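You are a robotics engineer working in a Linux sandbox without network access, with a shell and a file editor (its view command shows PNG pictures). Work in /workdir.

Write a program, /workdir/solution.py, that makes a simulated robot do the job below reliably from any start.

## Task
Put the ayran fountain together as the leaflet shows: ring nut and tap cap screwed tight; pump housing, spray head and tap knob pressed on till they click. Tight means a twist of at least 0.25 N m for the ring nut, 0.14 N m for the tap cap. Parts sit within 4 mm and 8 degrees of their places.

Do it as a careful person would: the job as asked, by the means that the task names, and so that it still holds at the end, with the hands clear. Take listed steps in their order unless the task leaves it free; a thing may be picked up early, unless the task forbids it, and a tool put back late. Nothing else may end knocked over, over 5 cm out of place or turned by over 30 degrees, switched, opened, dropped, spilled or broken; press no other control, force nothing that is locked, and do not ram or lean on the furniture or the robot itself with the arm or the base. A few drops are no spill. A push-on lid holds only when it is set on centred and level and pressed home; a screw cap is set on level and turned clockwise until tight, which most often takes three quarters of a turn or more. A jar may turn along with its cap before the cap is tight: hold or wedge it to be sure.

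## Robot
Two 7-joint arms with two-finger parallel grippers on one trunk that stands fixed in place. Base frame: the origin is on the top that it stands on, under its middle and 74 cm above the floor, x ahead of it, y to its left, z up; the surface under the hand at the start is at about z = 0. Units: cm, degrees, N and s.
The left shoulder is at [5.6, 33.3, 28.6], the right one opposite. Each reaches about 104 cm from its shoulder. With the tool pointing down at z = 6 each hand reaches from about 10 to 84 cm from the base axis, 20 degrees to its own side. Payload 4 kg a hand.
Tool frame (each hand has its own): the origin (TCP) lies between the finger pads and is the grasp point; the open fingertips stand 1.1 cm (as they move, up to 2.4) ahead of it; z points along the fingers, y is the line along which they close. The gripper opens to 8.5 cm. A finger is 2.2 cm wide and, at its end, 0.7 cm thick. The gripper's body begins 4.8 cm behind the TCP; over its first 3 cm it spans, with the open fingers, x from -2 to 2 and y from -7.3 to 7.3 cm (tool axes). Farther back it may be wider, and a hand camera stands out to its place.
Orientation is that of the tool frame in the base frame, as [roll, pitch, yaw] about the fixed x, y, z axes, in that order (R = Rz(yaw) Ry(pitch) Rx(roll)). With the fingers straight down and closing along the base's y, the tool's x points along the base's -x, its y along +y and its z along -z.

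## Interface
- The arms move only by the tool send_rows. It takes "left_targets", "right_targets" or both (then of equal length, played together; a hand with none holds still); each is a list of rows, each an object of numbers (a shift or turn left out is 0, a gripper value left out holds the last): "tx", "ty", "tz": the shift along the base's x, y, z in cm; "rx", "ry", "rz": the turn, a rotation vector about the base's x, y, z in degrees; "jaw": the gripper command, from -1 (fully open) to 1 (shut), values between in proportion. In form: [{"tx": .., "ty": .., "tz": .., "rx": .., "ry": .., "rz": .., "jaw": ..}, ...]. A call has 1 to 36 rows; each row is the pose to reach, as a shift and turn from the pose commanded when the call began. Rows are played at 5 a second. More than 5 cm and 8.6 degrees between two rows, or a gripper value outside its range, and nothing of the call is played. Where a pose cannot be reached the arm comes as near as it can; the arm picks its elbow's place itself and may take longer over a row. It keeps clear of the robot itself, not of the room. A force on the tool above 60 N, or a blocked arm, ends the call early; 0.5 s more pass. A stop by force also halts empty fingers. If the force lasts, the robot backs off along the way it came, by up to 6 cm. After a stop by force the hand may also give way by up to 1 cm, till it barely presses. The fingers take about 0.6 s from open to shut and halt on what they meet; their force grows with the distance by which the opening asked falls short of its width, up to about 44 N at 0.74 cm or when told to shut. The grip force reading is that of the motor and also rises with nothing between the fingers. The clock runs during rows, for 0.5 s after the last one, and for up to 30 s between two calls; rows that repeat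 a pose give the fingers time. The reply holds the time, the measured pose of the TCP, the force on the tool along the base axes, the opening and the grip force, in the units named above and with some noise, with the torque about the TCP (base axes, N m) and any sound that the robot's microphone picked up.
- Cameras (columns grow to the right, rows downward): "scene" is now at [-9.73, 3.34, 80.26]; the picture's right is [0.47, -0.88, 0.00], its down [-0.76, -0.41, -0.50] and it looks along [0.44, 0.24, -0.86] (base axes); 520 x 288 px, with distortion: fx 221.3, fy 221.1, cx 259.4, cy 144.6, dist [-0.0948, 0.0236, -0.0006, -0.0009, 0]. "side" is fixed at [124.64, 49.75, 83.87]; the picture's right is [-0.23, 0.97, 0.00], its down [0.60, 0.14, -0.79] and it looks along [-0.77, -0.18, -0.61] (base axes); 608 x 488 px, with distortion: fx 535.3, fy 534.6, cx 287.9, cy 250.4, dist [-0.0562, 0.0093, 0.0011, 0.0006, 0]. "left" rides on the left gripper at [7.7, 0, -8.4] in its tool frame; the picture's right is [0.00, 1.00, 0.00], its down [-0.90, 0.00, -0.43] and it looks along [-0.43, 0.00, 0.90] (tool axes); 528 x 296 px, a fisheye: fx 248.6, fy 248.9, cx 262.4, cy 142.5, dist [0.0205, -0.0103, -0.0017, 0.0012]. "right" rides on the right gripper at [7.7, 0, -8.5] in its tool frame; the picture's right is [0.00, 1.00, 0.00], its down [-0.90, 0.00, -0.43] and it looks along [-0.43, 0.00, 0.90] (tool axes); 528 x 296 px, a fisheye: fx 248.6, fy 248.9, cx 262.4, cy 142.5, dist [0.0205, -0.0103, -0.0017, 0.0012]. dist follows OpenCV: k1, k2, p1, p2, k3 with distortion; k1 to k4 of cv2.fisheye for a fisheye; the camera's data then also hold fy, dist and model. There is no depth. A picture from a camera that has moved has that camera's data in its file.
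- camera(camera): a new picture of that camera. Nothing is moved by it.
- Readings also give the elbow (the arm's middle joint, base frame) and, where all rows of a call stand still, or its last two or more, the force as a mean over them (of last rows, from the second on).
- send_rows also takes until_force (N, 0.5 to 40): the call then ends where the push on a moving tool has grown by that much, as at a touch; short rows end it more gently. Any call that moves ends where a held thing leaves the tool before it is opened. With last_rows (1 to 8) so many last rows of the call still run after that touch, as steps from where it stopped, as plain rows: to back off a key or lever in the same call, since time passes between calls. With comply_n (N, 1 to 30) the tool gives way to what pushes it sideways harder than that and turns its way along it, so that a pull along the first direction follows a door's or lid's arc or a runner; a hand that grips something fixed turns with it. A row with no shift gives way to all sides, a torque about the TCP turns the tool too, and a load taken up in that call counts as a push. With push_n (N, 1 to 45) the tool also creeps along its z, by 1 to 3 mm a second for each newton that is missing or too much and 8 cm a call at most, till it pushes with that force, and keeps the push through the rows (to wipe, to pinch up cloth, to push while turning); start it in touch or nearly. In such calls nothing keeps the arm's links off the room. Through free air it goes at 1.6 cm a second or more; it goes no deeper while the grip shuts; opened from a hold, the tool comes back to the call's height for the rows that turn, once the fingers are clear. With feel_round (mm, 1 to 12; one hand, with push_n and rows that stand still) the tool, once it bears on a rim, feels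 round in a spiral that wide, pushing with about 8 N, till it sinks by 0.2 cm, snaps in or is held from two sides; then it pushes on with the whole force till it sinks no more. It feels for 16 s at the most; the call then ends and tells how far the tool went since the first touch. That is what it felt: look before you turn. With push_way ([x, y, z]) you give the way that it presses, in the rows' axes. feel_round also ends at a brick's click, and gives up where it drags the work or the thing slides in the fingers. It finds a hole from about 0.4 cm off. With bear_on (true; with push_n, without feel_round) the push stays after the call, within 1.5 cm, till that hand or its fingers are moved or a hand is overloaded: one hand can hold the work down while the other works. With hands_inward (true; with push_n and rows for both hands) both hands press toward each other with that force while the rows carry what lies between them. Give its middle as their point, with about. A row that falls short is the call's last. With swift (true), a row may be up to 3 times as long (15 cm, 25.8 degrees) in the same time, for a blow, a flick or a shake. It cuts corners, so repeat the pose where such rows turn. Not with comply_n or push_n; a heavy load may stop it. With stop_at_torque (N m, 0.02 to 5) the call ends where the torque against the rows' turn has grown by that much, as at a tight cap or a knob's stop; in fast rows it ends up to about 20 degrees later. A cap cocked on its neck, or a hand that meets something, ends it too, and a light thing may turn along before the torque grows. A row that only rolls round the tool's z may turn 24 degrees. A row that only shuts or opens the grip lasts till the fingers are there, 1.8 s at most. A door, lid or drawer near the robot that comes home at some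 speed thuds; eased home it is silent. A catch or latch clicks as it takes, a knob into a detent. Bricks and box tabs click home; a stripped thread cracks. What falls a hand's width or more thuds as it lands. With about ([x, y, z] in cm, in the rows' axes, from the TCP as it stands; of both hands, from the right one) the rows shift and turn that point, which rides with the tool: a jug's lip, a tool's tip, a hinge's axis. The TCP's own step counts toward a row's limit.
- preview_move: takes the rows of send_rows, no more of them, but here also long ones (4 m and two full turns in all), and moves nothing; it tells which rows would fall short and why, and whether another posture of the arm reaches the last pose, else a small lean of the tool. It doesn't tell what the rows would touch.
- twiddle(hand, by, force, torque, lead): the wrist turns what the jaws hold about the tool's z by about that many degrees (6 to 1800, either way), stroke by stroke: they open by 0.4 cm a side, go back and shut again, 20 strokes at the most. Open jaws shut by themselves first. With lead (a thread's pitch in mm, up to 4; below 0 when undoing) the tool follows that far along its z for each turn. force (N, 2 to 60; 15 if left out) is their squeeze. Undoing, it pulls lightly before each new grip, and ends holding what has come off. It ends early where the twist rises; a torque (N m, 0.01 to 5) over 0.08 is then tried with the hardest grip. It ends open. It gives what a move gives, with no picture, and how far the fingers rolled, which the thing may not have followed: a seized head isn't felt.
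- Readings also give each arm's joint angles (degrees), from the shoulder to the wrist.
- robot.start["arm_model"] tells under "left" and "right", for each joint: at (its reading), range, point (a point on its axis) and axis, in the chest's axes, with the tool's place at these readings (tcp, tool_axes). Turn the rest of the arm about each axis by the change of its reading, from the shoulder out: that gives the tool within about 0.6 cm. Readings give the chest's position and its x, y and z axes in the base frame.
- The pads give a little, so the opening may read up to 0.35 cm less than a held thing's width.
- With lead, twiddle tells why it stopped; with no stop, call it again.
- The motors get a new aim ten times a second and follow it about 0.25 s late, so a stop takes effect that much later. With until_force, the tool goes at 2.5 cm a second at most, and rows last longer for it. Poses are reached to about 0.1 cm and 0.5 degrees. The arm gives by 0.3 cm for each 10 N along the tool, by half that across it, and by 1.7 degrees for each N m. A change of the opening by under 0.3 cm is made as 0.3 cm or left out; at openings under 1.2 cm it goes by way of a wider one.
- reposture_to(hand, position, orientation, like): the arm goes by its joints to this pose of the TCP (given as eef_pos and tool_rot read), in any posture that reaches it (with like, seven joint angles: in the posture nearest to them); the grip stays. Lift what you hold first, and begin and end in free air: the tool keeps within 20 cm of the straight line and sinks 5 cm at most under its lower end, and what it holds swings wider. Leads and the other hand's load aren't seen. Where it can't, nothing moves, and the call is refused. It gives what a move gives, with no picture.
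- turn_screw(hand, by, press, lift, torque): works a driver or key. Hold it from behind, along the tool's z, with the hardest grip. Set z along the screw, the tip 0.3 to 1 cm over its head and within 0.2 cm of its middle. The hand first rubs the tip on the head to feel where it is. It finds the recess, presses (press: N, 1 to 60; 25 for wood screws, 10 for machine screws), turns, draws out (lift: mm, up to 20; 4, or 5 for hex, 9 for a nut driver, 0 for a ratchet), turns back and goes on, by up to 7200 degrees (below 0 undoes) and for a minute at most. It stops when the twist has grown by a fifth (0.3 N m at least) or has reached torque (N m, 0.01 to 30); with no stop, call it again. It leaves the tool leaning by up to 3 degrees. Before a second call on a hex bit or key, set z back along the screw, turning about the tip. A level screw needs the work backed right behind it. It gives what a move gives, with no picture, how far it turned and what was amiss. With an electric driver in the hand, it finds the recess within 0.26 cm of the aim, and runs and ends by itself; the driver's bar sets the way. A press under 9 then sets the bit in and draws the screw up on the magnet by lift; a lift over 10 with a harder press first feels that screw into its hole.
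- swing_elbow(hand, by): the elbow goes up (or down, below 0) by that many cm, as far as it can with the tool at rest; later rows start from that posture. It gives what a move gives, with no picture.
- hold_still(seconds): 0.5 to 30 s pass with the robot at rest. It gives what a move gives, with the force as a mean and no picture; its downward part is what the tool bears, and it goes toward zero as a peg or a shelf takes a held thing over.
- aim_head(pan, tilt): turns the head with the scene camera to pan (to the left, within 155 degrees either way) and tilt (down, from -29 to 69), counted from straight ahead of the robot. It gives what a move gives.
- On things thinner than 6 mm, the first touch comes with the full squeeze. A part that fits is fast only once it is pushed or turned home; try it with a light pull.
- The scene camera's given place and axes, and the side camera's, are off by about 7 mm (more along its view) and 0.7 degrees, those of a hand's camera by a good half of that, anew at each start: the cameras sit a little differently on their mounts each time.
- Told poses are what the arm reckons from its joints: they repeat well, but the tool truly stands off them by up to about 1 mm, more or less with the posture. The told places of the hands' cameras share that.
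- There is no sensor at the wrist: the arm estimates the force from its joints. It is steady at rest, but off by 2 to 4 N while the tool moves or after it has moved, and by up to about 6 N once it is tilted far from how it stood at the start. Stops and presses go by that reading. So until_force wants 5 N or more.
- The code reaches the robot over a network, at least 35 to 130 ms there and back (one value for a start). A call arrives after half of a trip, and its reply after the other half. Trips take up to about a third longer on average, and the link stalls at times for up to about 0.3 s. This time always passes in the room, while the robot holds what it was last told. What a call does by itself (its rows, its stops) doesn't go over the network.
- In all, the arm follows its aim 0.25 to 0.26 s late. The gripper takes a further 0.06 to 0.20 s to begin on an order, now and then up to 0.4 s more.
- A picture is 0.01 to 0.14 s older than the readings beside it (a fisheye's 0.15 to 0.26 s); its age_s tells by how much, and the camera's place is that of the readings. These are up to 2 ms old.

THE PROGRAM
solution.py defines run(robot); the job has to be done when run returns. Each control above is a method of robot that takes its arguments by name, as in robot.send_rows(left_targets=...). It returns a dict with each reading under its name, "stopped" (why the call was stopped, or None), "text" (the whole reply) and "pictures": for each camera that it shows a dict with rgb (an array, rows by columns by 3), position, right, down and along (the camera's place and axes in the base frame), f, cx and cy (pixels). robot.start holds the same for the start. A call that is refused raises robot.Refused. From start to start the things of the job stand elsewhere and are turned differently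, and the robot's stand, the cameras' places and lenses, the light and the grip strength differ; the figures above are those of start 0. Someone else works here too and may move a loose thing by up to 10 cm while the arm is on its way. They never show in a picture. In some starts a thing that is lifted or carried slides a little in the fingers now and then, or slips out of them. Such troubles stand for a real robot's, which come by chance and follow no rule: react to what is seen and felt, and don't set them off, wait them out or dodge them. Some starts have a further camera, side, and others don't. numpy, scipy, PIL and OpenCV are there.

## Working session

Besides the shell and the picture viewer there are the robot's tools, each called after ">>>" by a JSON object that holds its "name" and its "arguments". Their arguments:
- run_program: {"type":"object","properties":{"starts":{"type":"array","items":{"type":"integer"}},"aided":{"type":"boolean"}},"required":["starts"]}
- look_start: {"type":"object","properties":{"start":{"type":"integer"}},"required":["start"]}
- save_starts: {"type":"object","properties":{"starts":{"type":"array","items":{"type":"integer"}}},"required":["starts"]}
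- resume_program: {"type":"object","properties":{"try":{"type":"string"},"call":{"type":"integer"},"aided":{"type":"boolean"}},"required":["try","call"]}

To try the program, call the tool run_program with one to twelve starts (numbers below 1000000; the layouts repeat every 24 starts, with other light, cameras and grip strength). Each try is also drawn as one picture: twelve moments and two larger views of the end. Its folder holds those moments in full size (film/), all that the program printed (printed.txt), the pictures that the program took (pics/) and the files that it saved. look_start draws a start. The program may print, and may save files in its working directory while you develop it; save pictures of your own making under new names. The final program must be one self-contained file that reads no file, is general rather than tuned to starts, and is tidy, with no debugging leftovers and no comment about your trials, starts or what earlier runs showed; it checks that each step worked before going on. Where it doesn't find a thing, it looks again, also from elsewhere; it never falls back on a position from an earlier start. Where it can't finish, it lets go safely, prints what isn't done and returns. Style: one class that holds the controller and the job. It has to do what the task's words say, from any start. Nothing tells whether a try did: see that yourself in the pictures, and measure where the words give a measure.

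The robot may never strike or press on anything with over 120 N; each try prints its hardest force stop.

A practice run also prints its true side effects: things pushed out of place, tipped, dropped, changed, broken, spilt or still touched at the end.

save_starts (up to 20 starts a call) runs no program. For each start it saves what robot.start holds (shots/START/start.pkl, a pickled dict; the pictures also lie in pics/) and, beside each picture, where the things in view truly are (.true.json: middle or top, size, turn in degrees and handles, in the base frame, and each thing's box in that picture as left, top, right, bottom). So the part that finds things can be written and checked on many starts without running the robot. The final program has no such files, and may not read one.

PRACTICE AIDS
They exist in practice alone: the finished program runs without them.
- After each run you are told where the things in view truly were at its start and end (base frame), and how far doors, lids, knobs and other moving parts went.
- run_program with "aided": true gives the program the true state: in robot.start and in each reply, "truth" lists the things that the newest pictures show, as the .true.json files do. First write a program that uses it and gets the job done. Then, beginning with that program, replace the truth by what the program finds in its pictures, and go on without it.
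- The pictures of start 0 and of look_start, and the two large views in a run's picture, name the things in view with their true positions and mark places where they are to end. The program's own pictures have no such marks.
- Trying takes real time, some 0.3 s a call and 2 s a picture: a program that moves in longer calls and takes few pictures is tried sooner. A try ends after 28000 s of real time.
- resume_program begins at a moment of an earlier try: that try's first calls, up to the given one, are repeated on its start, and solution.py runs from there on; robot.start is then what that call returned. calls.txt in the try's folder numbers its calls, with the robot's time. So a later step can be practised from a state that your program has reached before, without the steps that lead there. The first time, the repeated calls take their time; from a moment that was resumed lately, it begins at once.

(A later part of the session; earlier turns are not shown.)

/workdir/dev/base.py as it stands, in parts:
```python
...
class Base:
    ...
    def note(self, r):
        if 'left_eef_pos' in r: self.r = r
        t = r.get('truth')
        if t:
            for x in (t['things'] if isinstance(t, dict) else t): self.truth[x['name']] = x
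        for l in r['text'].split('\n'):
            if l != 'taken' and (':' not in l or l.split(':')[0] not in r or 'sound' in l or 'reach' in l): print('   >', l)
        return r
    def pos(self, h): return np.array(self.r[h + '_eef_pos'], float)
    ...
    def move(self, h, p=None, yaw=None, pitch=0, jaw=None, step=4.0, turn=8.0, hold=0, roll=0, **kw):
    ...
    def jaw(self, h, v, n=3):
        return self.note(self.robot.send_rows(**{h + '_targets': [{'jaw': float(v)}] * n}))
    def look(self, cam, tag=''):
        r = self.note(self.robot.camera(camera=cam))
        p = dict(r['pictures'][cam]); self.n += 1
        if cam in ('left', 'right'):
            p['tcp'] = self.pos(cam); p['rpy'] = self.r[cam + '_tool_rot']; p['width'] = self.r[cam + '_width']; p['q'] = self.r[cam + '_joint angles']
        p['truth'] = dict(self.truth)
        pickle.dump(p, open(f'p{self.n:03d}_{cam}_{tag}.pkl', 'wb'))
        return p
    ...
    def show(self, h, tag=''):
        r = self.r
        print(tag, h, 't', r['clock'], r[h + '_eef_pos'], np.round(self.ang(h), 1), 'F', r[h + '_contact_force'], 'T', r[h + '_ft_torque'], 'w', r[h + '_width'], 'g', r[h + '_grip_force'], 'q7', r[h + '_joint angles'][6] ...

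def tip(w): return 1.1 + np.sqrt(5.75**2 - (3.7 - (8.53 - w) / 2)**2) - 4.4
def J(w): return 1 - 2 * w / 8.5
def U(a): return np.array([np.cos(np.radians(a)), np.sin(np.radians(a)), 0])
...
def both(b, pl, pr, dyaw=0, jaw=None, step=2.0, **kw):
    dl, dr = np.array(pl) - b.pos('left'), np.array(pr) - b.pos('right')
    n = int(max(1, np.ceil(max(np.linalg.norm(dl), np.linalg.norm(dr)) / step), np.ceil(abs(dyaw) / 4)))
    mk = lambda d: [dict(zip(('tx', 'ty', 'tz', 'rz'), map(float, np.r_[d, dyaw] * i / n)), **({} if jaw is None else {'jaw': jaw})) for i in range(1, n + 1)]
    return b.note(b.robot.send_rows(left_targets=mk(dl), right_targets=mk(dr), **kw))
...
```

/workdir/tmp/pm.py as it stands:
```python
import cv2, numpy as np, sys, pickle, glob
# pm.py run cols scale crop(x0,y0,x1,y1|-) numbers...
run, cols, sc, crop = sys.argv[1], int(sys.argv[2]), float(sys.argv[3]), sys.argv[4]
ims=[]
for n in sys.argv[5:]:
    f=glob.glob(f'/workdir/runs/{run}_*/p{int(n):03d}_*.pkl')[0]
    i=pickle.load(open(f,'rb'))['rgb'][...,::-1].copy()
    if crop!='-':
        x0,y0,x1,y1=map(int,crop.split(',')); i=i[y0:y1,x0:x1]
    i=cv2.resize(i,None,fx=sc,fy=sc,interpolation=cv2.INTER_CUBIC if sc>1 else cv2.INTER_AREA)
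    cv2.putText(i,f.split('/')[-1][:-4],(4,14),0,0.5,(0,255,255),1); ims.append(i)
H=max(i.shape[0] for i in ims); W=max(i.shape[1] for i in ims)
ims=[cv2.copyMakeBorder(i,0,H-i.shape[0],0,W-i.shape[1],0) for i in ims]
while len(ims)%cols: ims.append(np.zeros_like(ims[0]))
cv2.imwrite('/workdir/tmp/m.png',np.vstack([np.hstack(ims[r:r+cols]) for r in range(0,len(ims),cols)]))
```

>>> {"name": "resume_program", "arguments": {"try": "006_start7", "call": 63, "aided": true}}

```text
start 7: the program ran to its end; ended at 156 s after 50 calls; force stops 0; side effects: none; picture: runs/007_start7/film.png
truly, at the start (base frame, cm): ayran fountain middle [27.6, 27.9, 9.4], turned 97.0 degrees; drip tray middle [47.3, 48.6, 1.1], turned 97.0 degrees; drip grid middle [47.4, 59.3, 1.0], turned 85.0 degrees; basin gasket middle [38.8, 45.9, 0.4], turned 81.0 degrees; copper basin middle [36.9, -1.9, 3.0], turned 77.0 degrees; impeller middle [39.0, 63.2, 0.9], turned 75.0 degrees; riser tube middle [29.2, 44.2, 5.8], turned 115.0 degrees; froth dish middle [27.2, 61.7, 1.7], turned 81.0 degrees; tap piston middle [26.9, 49.3, 4.6], turned 115.0 degrees; ring nut middle [38.5, 55.3, 0.8], turned 78.0 degrees; pump housing middle [38.0, 70.0, 2.6], turned 87.0 degrees; spray head middle [30.2, 75.5, 1.4], turned 65.0 degrees; tap cap middle [50.8, 69.2, 0.8], turned 115.0 degrees; tap knob middle [39.7, 81.1, 1.2], turned 100.0 degrees; leaflet middle [8.8, 62.4, 13.3], turned 84.0 degrees; drying block middle [28.0, 46.8, 1.4], turned 115.0 degrees
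truly, at the end (base frame, cm): ayran fountain middle [27.6, 27.9, 9.4], turned 97.0 degrees; drip tray middle [37.8, 29.1, 2.3], turned 97.0 degrees; drip grid middle [37.9, 29.2, 3.6], turned 97.0 degrees; basin gasket middle [38.8, 46.0, 0.4], turned 84.0 degrees; copper basin middle [36.9, -1.9, 3.0], turned 77.0 degrees; impeller middle [39.0, 63.2, 0.9], turned 75.0 degrees; riser tube middle [29.2, 44.2, 5.8], turned 115.0 degrees; froth dish middle [27.2, 61.7, 1.7], turned 81.0 degrees; tap piston middle [26.9, 49.3, 4.6], turned 115.0 degrees; ring nut middle [38.5, 55.3, 0.8], turned 78.0 degrees; pump housing middle [38.0, 70.0, 2.6], turned 87.0 degrees; spray head middle [30.2, 75.5, 1.4], turned 65.0 degrees; tap cap middle [50.8, 69.2, 0.8], turned 115.0 degrees; tap knob middle [39.7, 81.1, 1.2], turned 100.0 degrees; drying block middle [28.0, 46.8, 1.4], turned 115.0 degrees; leaflet middle [8.8, 62.4, 13.3], turned 84.0 degrees
6  4.2 ] [-129.8   -0.1    0. ] [1.4, -0.7, -0.9]
+.05x [38.73 45.89  4.22] [-129.8   -0.1    0. ] [1.0, -1.1, -0.4]
-.05x [38.73 45.89  4.22] [-129.8   -0.1    0. ] [1.0, -1.0, -0.6]
-.05x [38.68 45.96  4.2 ] [-129.8   -0.1    0. ] [1.3, 0.8, -1.1]
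-.05x [38.58 45.92  4.2 ] [-129.8   -0.1    0. ] [0.4, -1.0, -1.1]
-.05x [38.58 45.92  4.2 ] [-129.8   -0.1    0. ] [0.4, -1.1, -1.1]
+z [38.54 45.89  5.25] [-129.8   -0.1    0. ] [1.6, 0.6, -1.9]
-z [38.57 45.91  4.28] [-129.8   -0.1    0. ] [1.6, 1.1, -0.5]
+z [38.5  45.9   5.25] [-129.8   -0.1    0. ] [-0.5, 0.3, -2.0]
-z [38.57 45.9   4.21] [-129.8   -0.1   -0.1] [1.9, -0.7, -1.0]
+y [38.53 46.89  4.19] [-129.8   -0.1    0. ] [1.3, -0.5, -2.1]
-y [38.58 45.92  4.25] [-129.8   -0.1    0. ] [1.9, -2.3, -1.2]
+y [38.55 46.93  4.25] [-129.8   -0.1    0. ] [0.6, -1.1, -1.8]
-y [38.53 45.96  4.23] [-129.8   -0.1    0. ] [1.1, 1.0, -1.0]
[38.53 45.96  4.23] [-129.8   -0.1    0. ]
grip5.1 left t 126.3 [38.76, 45.96, 2.25] [-130.3   -0.2   -0.1] F [0.5, -0.2, -1.4] T [0.2, 0.07, 0.19] w 5.21 g 1.8 q7 -12.4 
up left t 128.5 [38.74, 46.0, 4.26] [-130.     0.2    0.1] F [1.3, 0.9, -1.8] T [0.03, 0.23, -0.19] w 5.11 g 0.0 q7 -13.5 
   truth basin gasket [38.7, 45.9, 0.4] 83.0 0 [0.0, 0.8]
grip4.7 left t 133.4 [38.71, 45.94, 2.28] [-129.9    0.1    0.1] F [1.1, 0.4, -2.3] T [-0.01, 0.08, -0.14] w 4.75 g 0.6 q7 -12.5 
up left t 135.4 [38.76, 46.06, 4.2] [-129.9    0.1    0.1] F [1.4, 1.2, -1.3] T [-0.16, 0.13, -0.13] w 4.73 g 0.0 q7 -13.4 
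   truth basin gasket [38.7, 46.0, 0.4] 83.0 0 [0.0, 0.8]
grip4.2 left t 140.6 [38.68, 46.0, 2.25] [-129.9   -0.4   -0.1] F [1.8, -0.5, -0.2] T [0.04, 0.19, 0.01] w 4.27 g 1.3 q7 -12.5 
up left t 142.8 [38.75, 46.0, 4.26] [-129.9    0.1    0.1] F [0.6, -0.2, -0.7] T [0.05, 0.07, -0.17] w 4.25 g 0.1 q7 -13.4 
   truth basin gasket [38.8, 46.0, 0.4] 84.0 0 [0.0, 0.8]
up left t 145.7 [38.71, 45.96, 24.35] [-130.2    0.4    0. ] F [1.7, 0.1, -1.7] T [-0.08, 0.22, -0.05] w 4.25 g 0.1 q7 -24.1 
      fine [-0.11  0.02 -0.03] [ 0.2 -0.1 -0.3]
      fine [ 0.03  0.   -0.05] [ 0.2 -0.3  0.2]
   truth basin gasket [38.8, 46.0, 0.4] 84.0 0 [0.0, 0.8]
set [23.11 27.41 15.76] left t 153.1 [23.16, 27.42, 18.49] [-129.8    0.1    0.3] F [1.5, -0.2, -0.7] T [0.14, 0.07, -0.08] w 4.25 g 0.0 q7 -66.4 stopped in row 11 (left hand): the force on the tool changed by as much as was asked; the 
   truth basin gasket [38.8, 46.0, 0.4] 84.0 0 [0.0, 0.8]
   truth basin gasket [38.8, 46.0, 0.4] 84.0 0 [0.0, 0.8]
```

```bash
cd /workdir; ls runs; head -30 runs/007*/printed.txt | cut -c1-200; tail -3 runs/007*/calls.txt
```

```text
003_start0
004_start7
005_start7
006_start7
007_start7
zero [38.55 45.93  4.22] [-129.8   -0.1    0. ] [1.1, -0.1, -0.3]
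zero [38.55 45.94  4.23] [-129.8   -0.1    0. ] [1.3, 0.0, -0.4]
zero [38.55 45.94  4.23] [-129.8   -0.1    0. ] [1.1, -0.1, -0.5]
+x [39.55 45.92  4.23] [-129.8   -0.1   -0.1] [1.2, -0.6, -0.1]
-x [38.59 45.93  4.27] [-129.8   -0.1    0. ] [1.8, 1.8, -1.1]
+x [39.56 45.9   4.24] [-129.8   -0.1   -0.1] [1.6, -0.7, -2.1]
-x [38.57 45.91  4.23] [-129.8   -0.1    0. ] [1.6, -0.4, -1.5]
+.05x [38.58 45.91  4.23] [-129.8   -0.1    0. ] [1.6, -0.4, -1.6]
+.05x [38.58 45.91  4.23] [-129.8   -0.1    0. ] [1.4, -0.6, -1.5]
+.05x [38.68 45.96  4.2 ] [-129.8   -0.1    0. ] [1.4, -0.7, -0.9]
+.05x [38.73 45.89  4.22] [-129.8   -0.1    0. ] [1.0, -1.1, -0.4]
-.05x [38.73 45.89  4.22] [-129.8   -0.1    0. ] [1.0, -1.0, -0.6]
-.05x [38.68 45.96  4.2 ] [-129.8   -0.1    0. ] [1.3, 0.8, -1.1]
-.05x [38.58 45.92  4.2 ] [-129.8   -0.1    0. ] [0.4, -1.0, -1.1]
-.05x [38.58 45.92  4.2 ] [-129.8   -0.1    0. ] [0.4, -1.1, -1.1]
+z [38.54 45.89  5.25] [-129.8   -0.1    0. ] [1.6, 0.6, -1.9]
-z [38.57 45.91  4.28] [-129.8   -0.1    0. ] [1.6, 1.1, -0.5]
+z [38.5  45.9   5.25] [-129.8   -0.1    0. ] [-0.5, 0.3, -2.0]
-z [38.57 45.9   4.21] [-129.8   -0.1   -0.1] [1.9, -0.7, -1.0]
+y [38.53 46.89  4.19] [-129.8   -0.1    0. ] [1.3, -0.5, -2.1]
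-y [38.58 45.92  4.25] [-129.8   -0.1    0. ] [1.9, -2.3, -1.2]
+y [38.55 46.93  4.25] [-129.8   -0.1    0. ] [0.6, -1.1, -1.8]
-y [38.53 45.96  4.23] [-129.8   -0.1    0. ] [1.1, 1.0, -1.0]
[38.53 45.96  4.23] [-129.8   -0.1    0. ]
grip5.1 left t 126.3 [38.76, 45.96, 2.25] [-130.3   -0.2   -0.1] F [0.5, -0.2, -1.4] T [0.2, 0.07, 0.19] w 5.21 g 1.8 q7 -12.4 
up left t 128.5 [38.74, 46.0, 4.26] [-130.     0.2    0.1] F [1.3, 0.9, -1.8] T [0.03, 0.23, -0.19] w 5.11 g 0.0 q7 -13.5 
   truth basin gasket [38.7, 45.9, 0.4] 83.0 0 [0.0, 0.8]
grip4.7 left t 133.4 [38.71, 45.94, 2.28] [-129.9    0.1    0.1] F [1.1, 0.4, -2.3] T [-0.01, 0.08, -0.14] w 4.75 g 0.6 q7 -12.5 
up left t 135.4 [38.76, 46.06, 4.2] [-129.9    0.1    0.1] F [1.4, 1.2, -1.3] T [-0.16, 0.13, -0.13] w 4.73 g 0.0 q7 -13.4 
   truth basin gasket [38.7, 46.0, 0.4] 83.0 0 [0.0, 0.8]
111 154.8 s send_rows
112 155.9 s send_rows
113 156.0 s camera
```

```bash
cd /workdir; python3 tmp/pm.py 007 3 2 130,40,400,270 1 2 3; cp tmp/m.png tmp/m2.png; python3 tmp/pm.py 005 3 2 130,40,400,270 15 16 17; python3 -c "
import cv2,numpy as np
cv2.imwrite('tmp/m.png',np.vstack([cv2.imread('tmp/m.png'),cv2.imread('tmp/m2.png')]))"; sed -n 28,50p runs/007*/calls.txt;  sed -n 88,113p runs/007*/calls.txt
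```

```text
28 41.4 s send_rows
29 45.4 s send_rows
30 46.8 s send_rows
31 47.8 s send_rows
32 48.8 s send_rows
33 49.8 s send_rows
34 49.9 s camera
35 54.1 s send_rows
36 55.7 s send_rows
37 57.4 s send_rows
38 59.3 s send_rows
39 59.4 s camera
40 61.9 s send_rows
41 64.5 s send_rows
42 65.9 s send_rows
43 67.5 s send_rows
44 68.5 s send_rows
45 69.5 s send_rows
46 70.5 s send_rows
47 72.0 s send_rows
48 73.9 s send_rows
49 74.0 s camera
50 75.8 s send_rows
88 121.4 s hold_still
89 122.4 s send_rows
90 124.0 s send_rows
91 126.3 s send_rows
92 128.5 s send_rows
93 128.6 s camera
94 130.0 s send_rows
95 131.6 s send_rows
96 133.4 s send_rows
97 135.4 s send_rows
98 135.5 s camera
99 136.9 s send_rows
100 138.7 s send_rows
101 140.6 s send_rows
102 142.8 s send_rows
103 142.9 s camera
104 145.7 s send_rows
105 148.1 s send_rows
106 149.1 s send_rows
107 150.1 s send_rows
108 150.2 s camera
109 153.1 s send_rows
110 153.1 s camera
111 154.8 s send_rows
112 155.9 s send_rows
113 156.0 s camera
```

View /workdir/tmp/m.png

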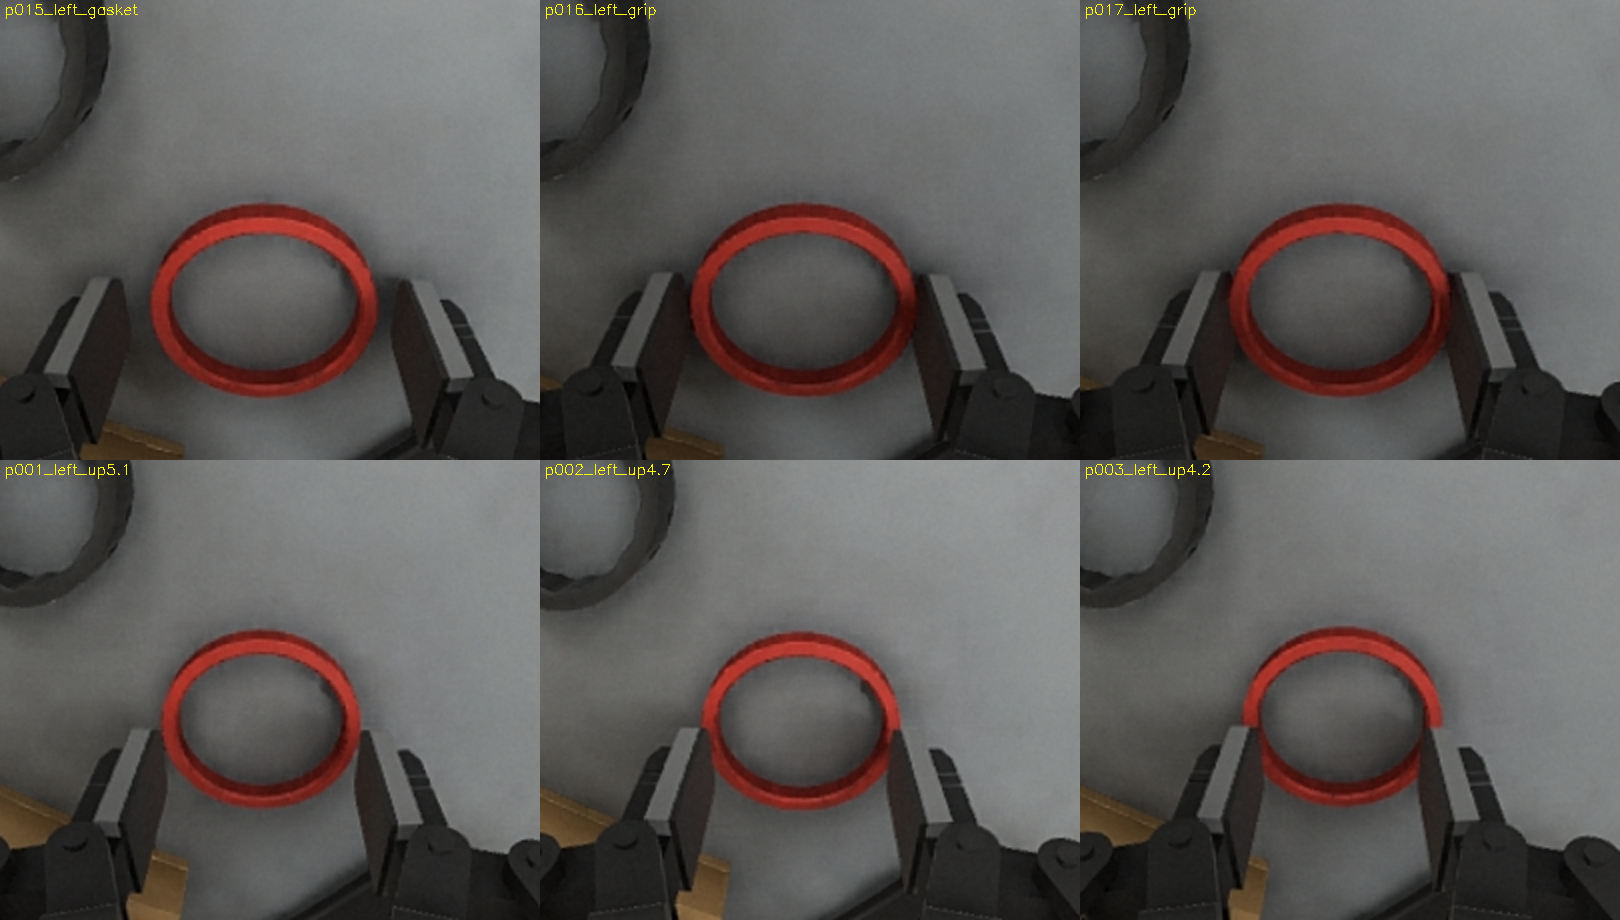

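```bash
cd /workdir; cat >> dev/base.py <<'E'
def shift(b, h, d, step=1.0, hold=0, jaw=None, **kw):
    d = np.array(d, float); n = int(min(36 - hold, max(1, np.ceil(np.linalg.norm(d) / step))))
    rows = [dict(zip(('tx', 'ty', 'tz'), map(float, d * i / n)), **({} if jaw is None else {'jaw': jaw})) for i in list(range(1, n + 1)) + [n] * hold]
    return b.note(b.robot.send_rows(**{h + '_targets': rows}, **kw))
def tr(b, n):
    t = b.truth[n]; print('   truth', n, t['centre'], t['yaw'], t['tilt'], t['foot_top_z']); return t
AX = np.array([23.085, 27.413, 0]); FA = 7.0
E
cat > dev/x1.py <<'E'
def run(robot):
    b = Base(robot); h = 'left'
    c = np.array([38.73, 46.0, 0]); yaw = -130
    shift(b, h, Z * 3)
    g = c + U(yaw + 90) * 2.545 + Z * (0.3 + 2.42)
    b.move(h, g + Z * 2, yaw, hold=1, jaw=J(2.0)); shift(b, h, g - b.pos(h), 0.5, 1)
    b.jaw(h, 1, 4); b.show(h, 'grip'); b.look(h, 'grip'); tr(b, 'basin gasket')
    rel = b.pos(h) - c
    b.move(h, g + Z * 3, yaw, step=1); b.show(h, 'up');  b.look(h, 'up'); tr(b, 'basin gasket')
    b.move(h, g + Z * 22, yaw, step=2); b.show(h, 'up')
    p = AX + Z * 16.8 + rel
    b.move(h, p + Z * 4, yaw, hold=1); shift(b, h, p + Z - b.pos(h), hold=1); b.look(h, 'hover'); tr(b, 'basin gasket')
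    shift(b, h, p - Z * 1.0 - b.pos(h), step=0.1, until_force=5); b.show(h, f'set {p.round(2)}'); b.look(h, 'set'); tr(b, 'basin gasket')
    b.jaw(h, J(1.5)); shift(b, h, Z * 4);  b.look(h, 'open'); tr(b, 'basin gasket')
    p = AX + Z * (14.3 + tip(5.0))
    b.move(h, p + Z * 5, yaw, jaw=J(5.0), hold=2); shift(b, h, p + Z * 1.2 - b.pos(h), step=0.5, until_force=6); shift(b, h, -Z * 2, step=0.1, until_force=6); b.show(h, f'feel {p.round(2)}')
    shift(b, h, Z * 10, 2, jaw=J(6)); b.look(h, 'done'); tr(b, 'basin gasket')
    # basin
    B = np.array([34.22, -1.39, 0]); a = -12.1
    gl, gr = B + U(a + 90) * 11.9 + Z * (3.6 + tip(4)), B + U(a - 90) * 11.9 + Z * (3.6 + tip(4))
    b.move('right', gr + Z * 12, a - 90, jaw=J(6)); b.move(h, gl + Z * 22, a - 90, jaw=J(6)); b.move(h, gl + Z * 12, a - 90)
    b.look(h, 'basin'); b.look('right', 'basin'); b.show(h); b.show('right')
    both(b, gl + Z * 3, gr + Z * 3); both(b, gl, gr, step=0.5, until_force=7); b.show(h); b.show('right')
    b.note(robot.send_rows(left_targets=[{'jaw': 1}] * 4, right_targets=[{'jaw': 1}] * 4)); b.show(h, 'grip'); b.show('right')
    def carry(d, dyaw=0, step=1.5, **kw):
        n = int(min(36, max(1, np.ceil(np.linalg.norm(d) / step), abs(dyaw) / 3)))
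        rows = [dict(zip(('tx', 'ty', 'tz', 'rz'), map(float, np.r_[d, dyaw] * i / n))) for i in range(1, n + 1)]
        b.note(robot.send_rows(left_targets=rows, right_targets=rows, about=list(map(float, (b.pos('left') - b.pos('right')) / 2)), **kw)); b.show(h, 'carry'); b.show('right')
    mid = lambda: (b.pos('left') + b.pos('right')) / 2
    rel = mid() - B
    carry(Z * 2, step=0.5); b.look(h, 'lift'); tr(b, 'copper basin')
    carry(Z * 18.5)
    carry(AX + rel + Z * 20.5 - mid(), FA - a); b.look(h, 'over'); b.look('side'); tr(b, 'copper basin')
    carry(AX + rel + Z * 17.8 - mid(), step=0.7, until_force=8); b.look(h, 'over'); tr(b, 'copper basin')
    carry(AX + rel + Z * 13.8 - mid(), step=0.12, until_force=8); b.look(h, 'set'); tr(b, 'copper basin'); print(mid() - rel)
    b.note(robot.send_rows(left_targets=[{'jaw': J(6)}] * 4, right_targets=[{'jaw': J(6)}] * 4))
    carry(Z * 8); b.look(h, 'done'); tr(b, 'copper basin'); tr(b, 'basin gasket')
    b.move('right', [40, -10, 32], -120)
E
cat dev/base.py dev/x1.py > solution.py
```

```text
(no output)
```

>>> {"name": "resume_program", "arguments": {"try": "006_start7", "call": 63, "aided": true}}

```text
start 7: the program ran to its end; ended at 154 s after 43 calls; force stops 0; side effects: none; picture: runs/008_start7/film.png
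truly, at the start (base frame, cm): ayran fountain middle [27.6, 27.9, 9.4], turned 97.0 degrees; drip tray middle [47.3, 48.6, 1.1], turned 97.0 degrees; drip grid middle [47.4, 59.3, 1.0], turned 85.0 degrees; basin gasket middle [38.8, 45.9, 0.4], turned 81.0 degrees; copper basin middle [36.9, -1.9, 3.0], turned 77.0 degrees; impeller middle [39.0, 63.2, 0.9], turned 75.0 degrees; riser tube middle [29.2, 44.2, 5.8], turned 115.0 degrees; froth dish middle [27.2, 61.7, 1.7], turned 81.0 degrees; tap piston middle [26.9, 49.3, 4.6], turned 115.0 degrees; ring nut middle [38.5, 55.3, 0.8], turned 78.0 degrees; pump housing middle [38.0, 70.0, 2.6], turned 87.0 degrees; spray head middle [30.2, 75.5, 1.4], turned 65.0 degrees; tap cap middle [50.8, 69.2, 0.8], turned 115.0 degrees; tap knob middle [39.7, 81.1, 1.2], turned 100.0 degrees; leaflet middle [8.8, 62.4, 13.3], turned 84.0 degrees; drying block middle [28.0, 46.8, 1.4], turned 115.0 degrees
truly, at the end (base frame, cm): ayran fountain middle [27.6, 27.9, 9.4], turned 97.0 degrees; drip tray middle [37.8, 29.1, 2.3], turned 97.0 degrees; drip grid middle [37.9, 29.2, 3.6], turned 97.0 degrees; basin gasket middle [23.2, 27.4, 16.1], turned 80.0 degrees; copper basin middle [25.8, 27.8, 19.5], turned 97.0 degrees; impeller middle [39.0, 63.2, 0.9], turned 75.0 degrees; riser tube middle [29.2, 44.2, 5.8], turned 115.0 degrees; froth dish middle [27.2, 61.7, 1.7], turned 81.0 degrees; tap piston middle [26.9, 49.3, 4.6], turned 115.0 degrees; ring nut middle [38.5, 55.3, 0.8], turned 78.0 degrees; pump housing middle [38.0, 70.0, 2.6], turned 87.0 degrees; spray head middle [30.2, 75.5, 1.4], turned 65.0 degrees; tap cap middle [50.8, 69.2, 0.8], turned 115.0 degrees; tap knob middle [39.7, 81.1, 1.2], turned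 100.0 degrees; drying block middle [28.0, 46.8, 1.4], turned 115.0 degrees; leaflet middle [8.8, 62.4, 13.3], turned 84.0 degrees
7, -1.0] T [0.05, 0.05, -0.05] w 6.0 g 0.1 q7 -124.7 
 right t 130.2 [31.7, -12.98, 5.89] [-102.2    0.1   -0.2] F [0.2, 0.5, 1.0] T [0.02, 0.07, -0.06] w 6.0 g 0.0 q7 58.1 
grip left t 132.0 [36.72, 10.2, 5.9] [-102.2   -0.2    0.4] F [1.2, -0.3, -1.1] T [0.19, -0.16, -0.17] w 4.01 g 47.8 q7 -124.6 
 right t 132.0 [31.69, -13.0, 5.9] [-102.1    0.1   -0.2] F [-2.0, -0.1, 0.2] T [-0.08, -0.3, -0.07] w 4.01 g 47.7 q7 58.2 
carry left t 133.4 [36.69, 10.23, 7.82] [-102.1   -0.1    0.3] F [2.1, -0.6, -4.9] T [0.13, 0.09, -0.19] w 3.96 g 47.9 q7 -123.8 
 right t 133.4 [31.73, -13.01, 7.83] [-102.1    0.    -0.2] F [-1.7, 1.0, -3.7] T [-0.29, -0.1, -0.23] w 3.96 g 47.8 q7 57.8 
   truth copper basin [36.9, -1.8, 4.9] 78.0 0 [1.9, 7.9]
carry left t 136.7 [36.67, 10.26, 26.31] [-102.1    0.1    0.2] F [1.2, -1.4, -3.6] T [0.35, 0.32, -0.2] w 3.96 g 47.2 q7 -118.5 
 right t 136.7 [31.69, -13.0, 26.31] [-102.1   -0.2   -0.1] F [-0.9, 0.8, -3.3] T [-0.25, -0.22, 0.15] w 3.96 g 47.9 q7 43.0 
carry left t 141.7 [21.67, 39.21, 26.47] [-83.2  -0.2   0.2] F [2.2, -1.0, -2.1] T [0.05, 0.27, 0.26] w 3.96 g 47.7 q7 -84.2 
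 right t 141.7 [24.56, 15.61, 26.45] [-83.    0.   -0.2] F [-2.1, 1.1, -3.9] T [-0.34, -0.47, -0.23] w 3.96 g 47.7 q7 33.1 
   truth copper basin [25.8, 27.8, 23.5] 97.0 0 [20.5, 26.6]
carry left t 143.7 [21.66, 39.13, 23.61] [-83.2  -0.3   0.3] F [0.7, 0.2, -2.7] T [-0.14, -0.29, 0.06] w 3.96 g 47.4 q7 -83.4 
 right t 143.7 [24.5, 15.56, 23.71] [-83.1   0.1   0.1] F [-1.3, 0.7, -3.5] T [-0.02, 0.11, -0.14] w 3.96 g 48.2 q7 33.1 
   truth copper basin [25.8, 27.8, 20.8] 97.0 0 [17.7, 23.9]
carry left t 147.3 [21.65, 39.2, 22.39] [-83.3  -0.1   0.2] F [0.3, 0.9, -3.6] T [-0.47, -0.15, -0.14] w 3.96 g 47.7 q7 -83.0 stopped in row 14 (left hand): the force on the tool changed by as much as was asked; the 
 right t 147.3 [24.49, 15.59, 22.46] [-83.2   0.2   0.2] F [-0.5, 0.8, -2.8] T [0.15, 0.05, -0.12] w 3.96 g 47.6 q7 33.0 stopped in row 14 (left hand): the force on the tool changed by as much as was asked; the 
   truth copper basin [25.8, 27.8, 19.5] 97.0 0 [16.4, 22.6]
[23.085 27.405 16.525]
carry left t 150.7 [21.62, 39.22, 30.46] [-83.3  -0.1   0.3] F [0.6, -0.2, -0.9] T [0.08, -0.06, -0.04] w 6.0 g 0.0 q7 -84.3 
 right t 150.7 [24.49, 15.57, 30.47] [-83.2   0.2   0.2] F [-1.0, 0.1, -0.3] T [-0.07, -0.16, -0.05] w 6.0 g 0.0 q7 31.9 
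   truth copper basin [25.8, 27.8, 19.5] 97.0 0 [16.4, 22.6]
   truth basin gasket [23.2, 27.4, 16.1] 80.0 0 [15.7, 16.5]
```

```bash
cd /workdir; head -22 runs/008*/printed.txt | cut -c1-200; tail -1 runs/008*/calls.txt;  python3 tmp/pm.py 008 3 1 - 1 3 4 5 6 7 8 9 10 12 13 14
```

```text
grip left t 98.7 [40.73, 44.35, 2.69] [-129.8   -0.1    0. ] F [1.4, 0.4, -0.1] T [-0.04, -0.06, -0.07] w 0.65 g 47.1 q7 -16.2 
   truth basin gasket [38.8, 46.0, 0.4] 81.0 0 [0.0, 0.8]
up left t 100.2 [40.71, 44.37, 5.79] [-130.3    0.     0.1] F [1.9, -0.2, -2.6] T [0.04, 0.27, -0.1] w 0.65 g 46.9 q7 -17.3 
   truth basin gasket [38.8, 46.0, 3.5] 80.0 0 [3.1, 3.9]
up left t 102.9 [40.6, 44.35, 24.67] [-129.8   -0.4   -0. ] F [-0.1, -0.2, -1.2] T [0.01, -0.24, -0.17] w 0.65 g 47.1 q7 -26.9 
   truth basin gasket [23.2, 27.3, 18.3] 80.0 0 [17.8, 18.7]
set [25.08 25.76 19.49] left t 110.5 [25.09, 25.72, 19.3] [-130.2    0.2    0. ] F [1.4, 0.1, -0.2] T [-0.17, 0.21, 0.12] w 0.65 g 47.4 q7 -70.1 stopped in row 16 (left hand): the force on the tool ch
   truth basin gasket [23.2, 27.3, 17.0] 80.0 1 [16.6, 17.5]
   truth basin gasket [23.1, 27.4, 16.4] 80.0 2 [15.9, 16.9]
feel [23.08 27.41 16.41] left t 118.3 [23.13, 27.41, 18.79] [-129.8   -0.2   -0.1] F [1.1, 0.3, -0.7] T [0.13, 0.0, -0.02] w 4.99 g 0.2 q7 -66.9 stopped in row 4 (left hand): the force on the tool cha
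   truth basin gasket [23.1, 27.4, 16.3] 80.0 0 [15.9, 16.7]
 left t 126.5 [36.66, 10.26, 17.9] [-102.1   -0.1    0.4] F [2.2, -0.1, -0.8] T [0.08, 0.18, -0.28] w 6.0 g 0.2 q7 -120.8 
 right t 126.5 [31.77, -13.03, 17.9] [-102.2    0.1   -0.1] F [-1.3, -0.9, 0.4] T [0.07, -0.14, -0.19] w 6.0 g 0.1 q7 48.4 
 left t 130.2 [36.71, 10.27, 5.88] [-102.2   -0.1    0.4] F [2.1, -0.7, -1.0] T [0.05, 0.05, -0.05] w 6.0 g 0.1 q7 -124.7 
 right t 130.2 [31.7, -12.98, 5.89] [-102.2    0.1   -0.2] F [0.2, 0.5, 1.0] T [0.02, 0.07, -0.06] w 6.0 g 0.0 q7 58.1 
grip left t 132.0 [36.72, 10.2, 5.9] [-102.2   -0.2    0.4] F [1.2, -0.3, -1.1] T [0.19, -0.16, -0.17] w 4.01 g 47.8 q7 -124.6 
 right t 132.0 [31.69, -13.0, 5.9] [-102.1    0.1   -0.2] F [-2.0, -0.1, 0.2] T [-0.08, -0.3, -0.07] w 4.01 g 47.7 q7 58.2 
carry left t 133.4 [36.69, 10.23, 7.82] [-102.1   -0.1    0.3] F [2.1, -0.6, -4.9] T [0.13, 0.09, -0.19] w 3.96 g 47.9 q7 -123.8 
 right t 133.4 [31.73, -13.01, 7.83] [-102.1    0.    -0.2] F [-1.7, 1.0, -3.7] T [-0.29, -0.1, -0.23] w 3.96 g 47.8 q7 57.8 
   truth copper basin [36.9, -1.8, 4.9] 78.0 0 [1.9, 7.9]
carry left t 136.7 [36.67, 10.26, 26.31] [-102.1    0.1    0.2] F [1.2, -1.4, -3.6] T [0.35, 0.32, -0.2] w 3.96 g 47.2 q7 -118.5 
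 right t 136.7 [31.69, -13.0, 26.31] [-102.1   -0.2   -0.1] F [-0.9, 0.8, -3.3] T [-0.25, -0.22, 0.15] w 3.96 g 47.9 q7 43.0 
106 153.5 s send_rows
```

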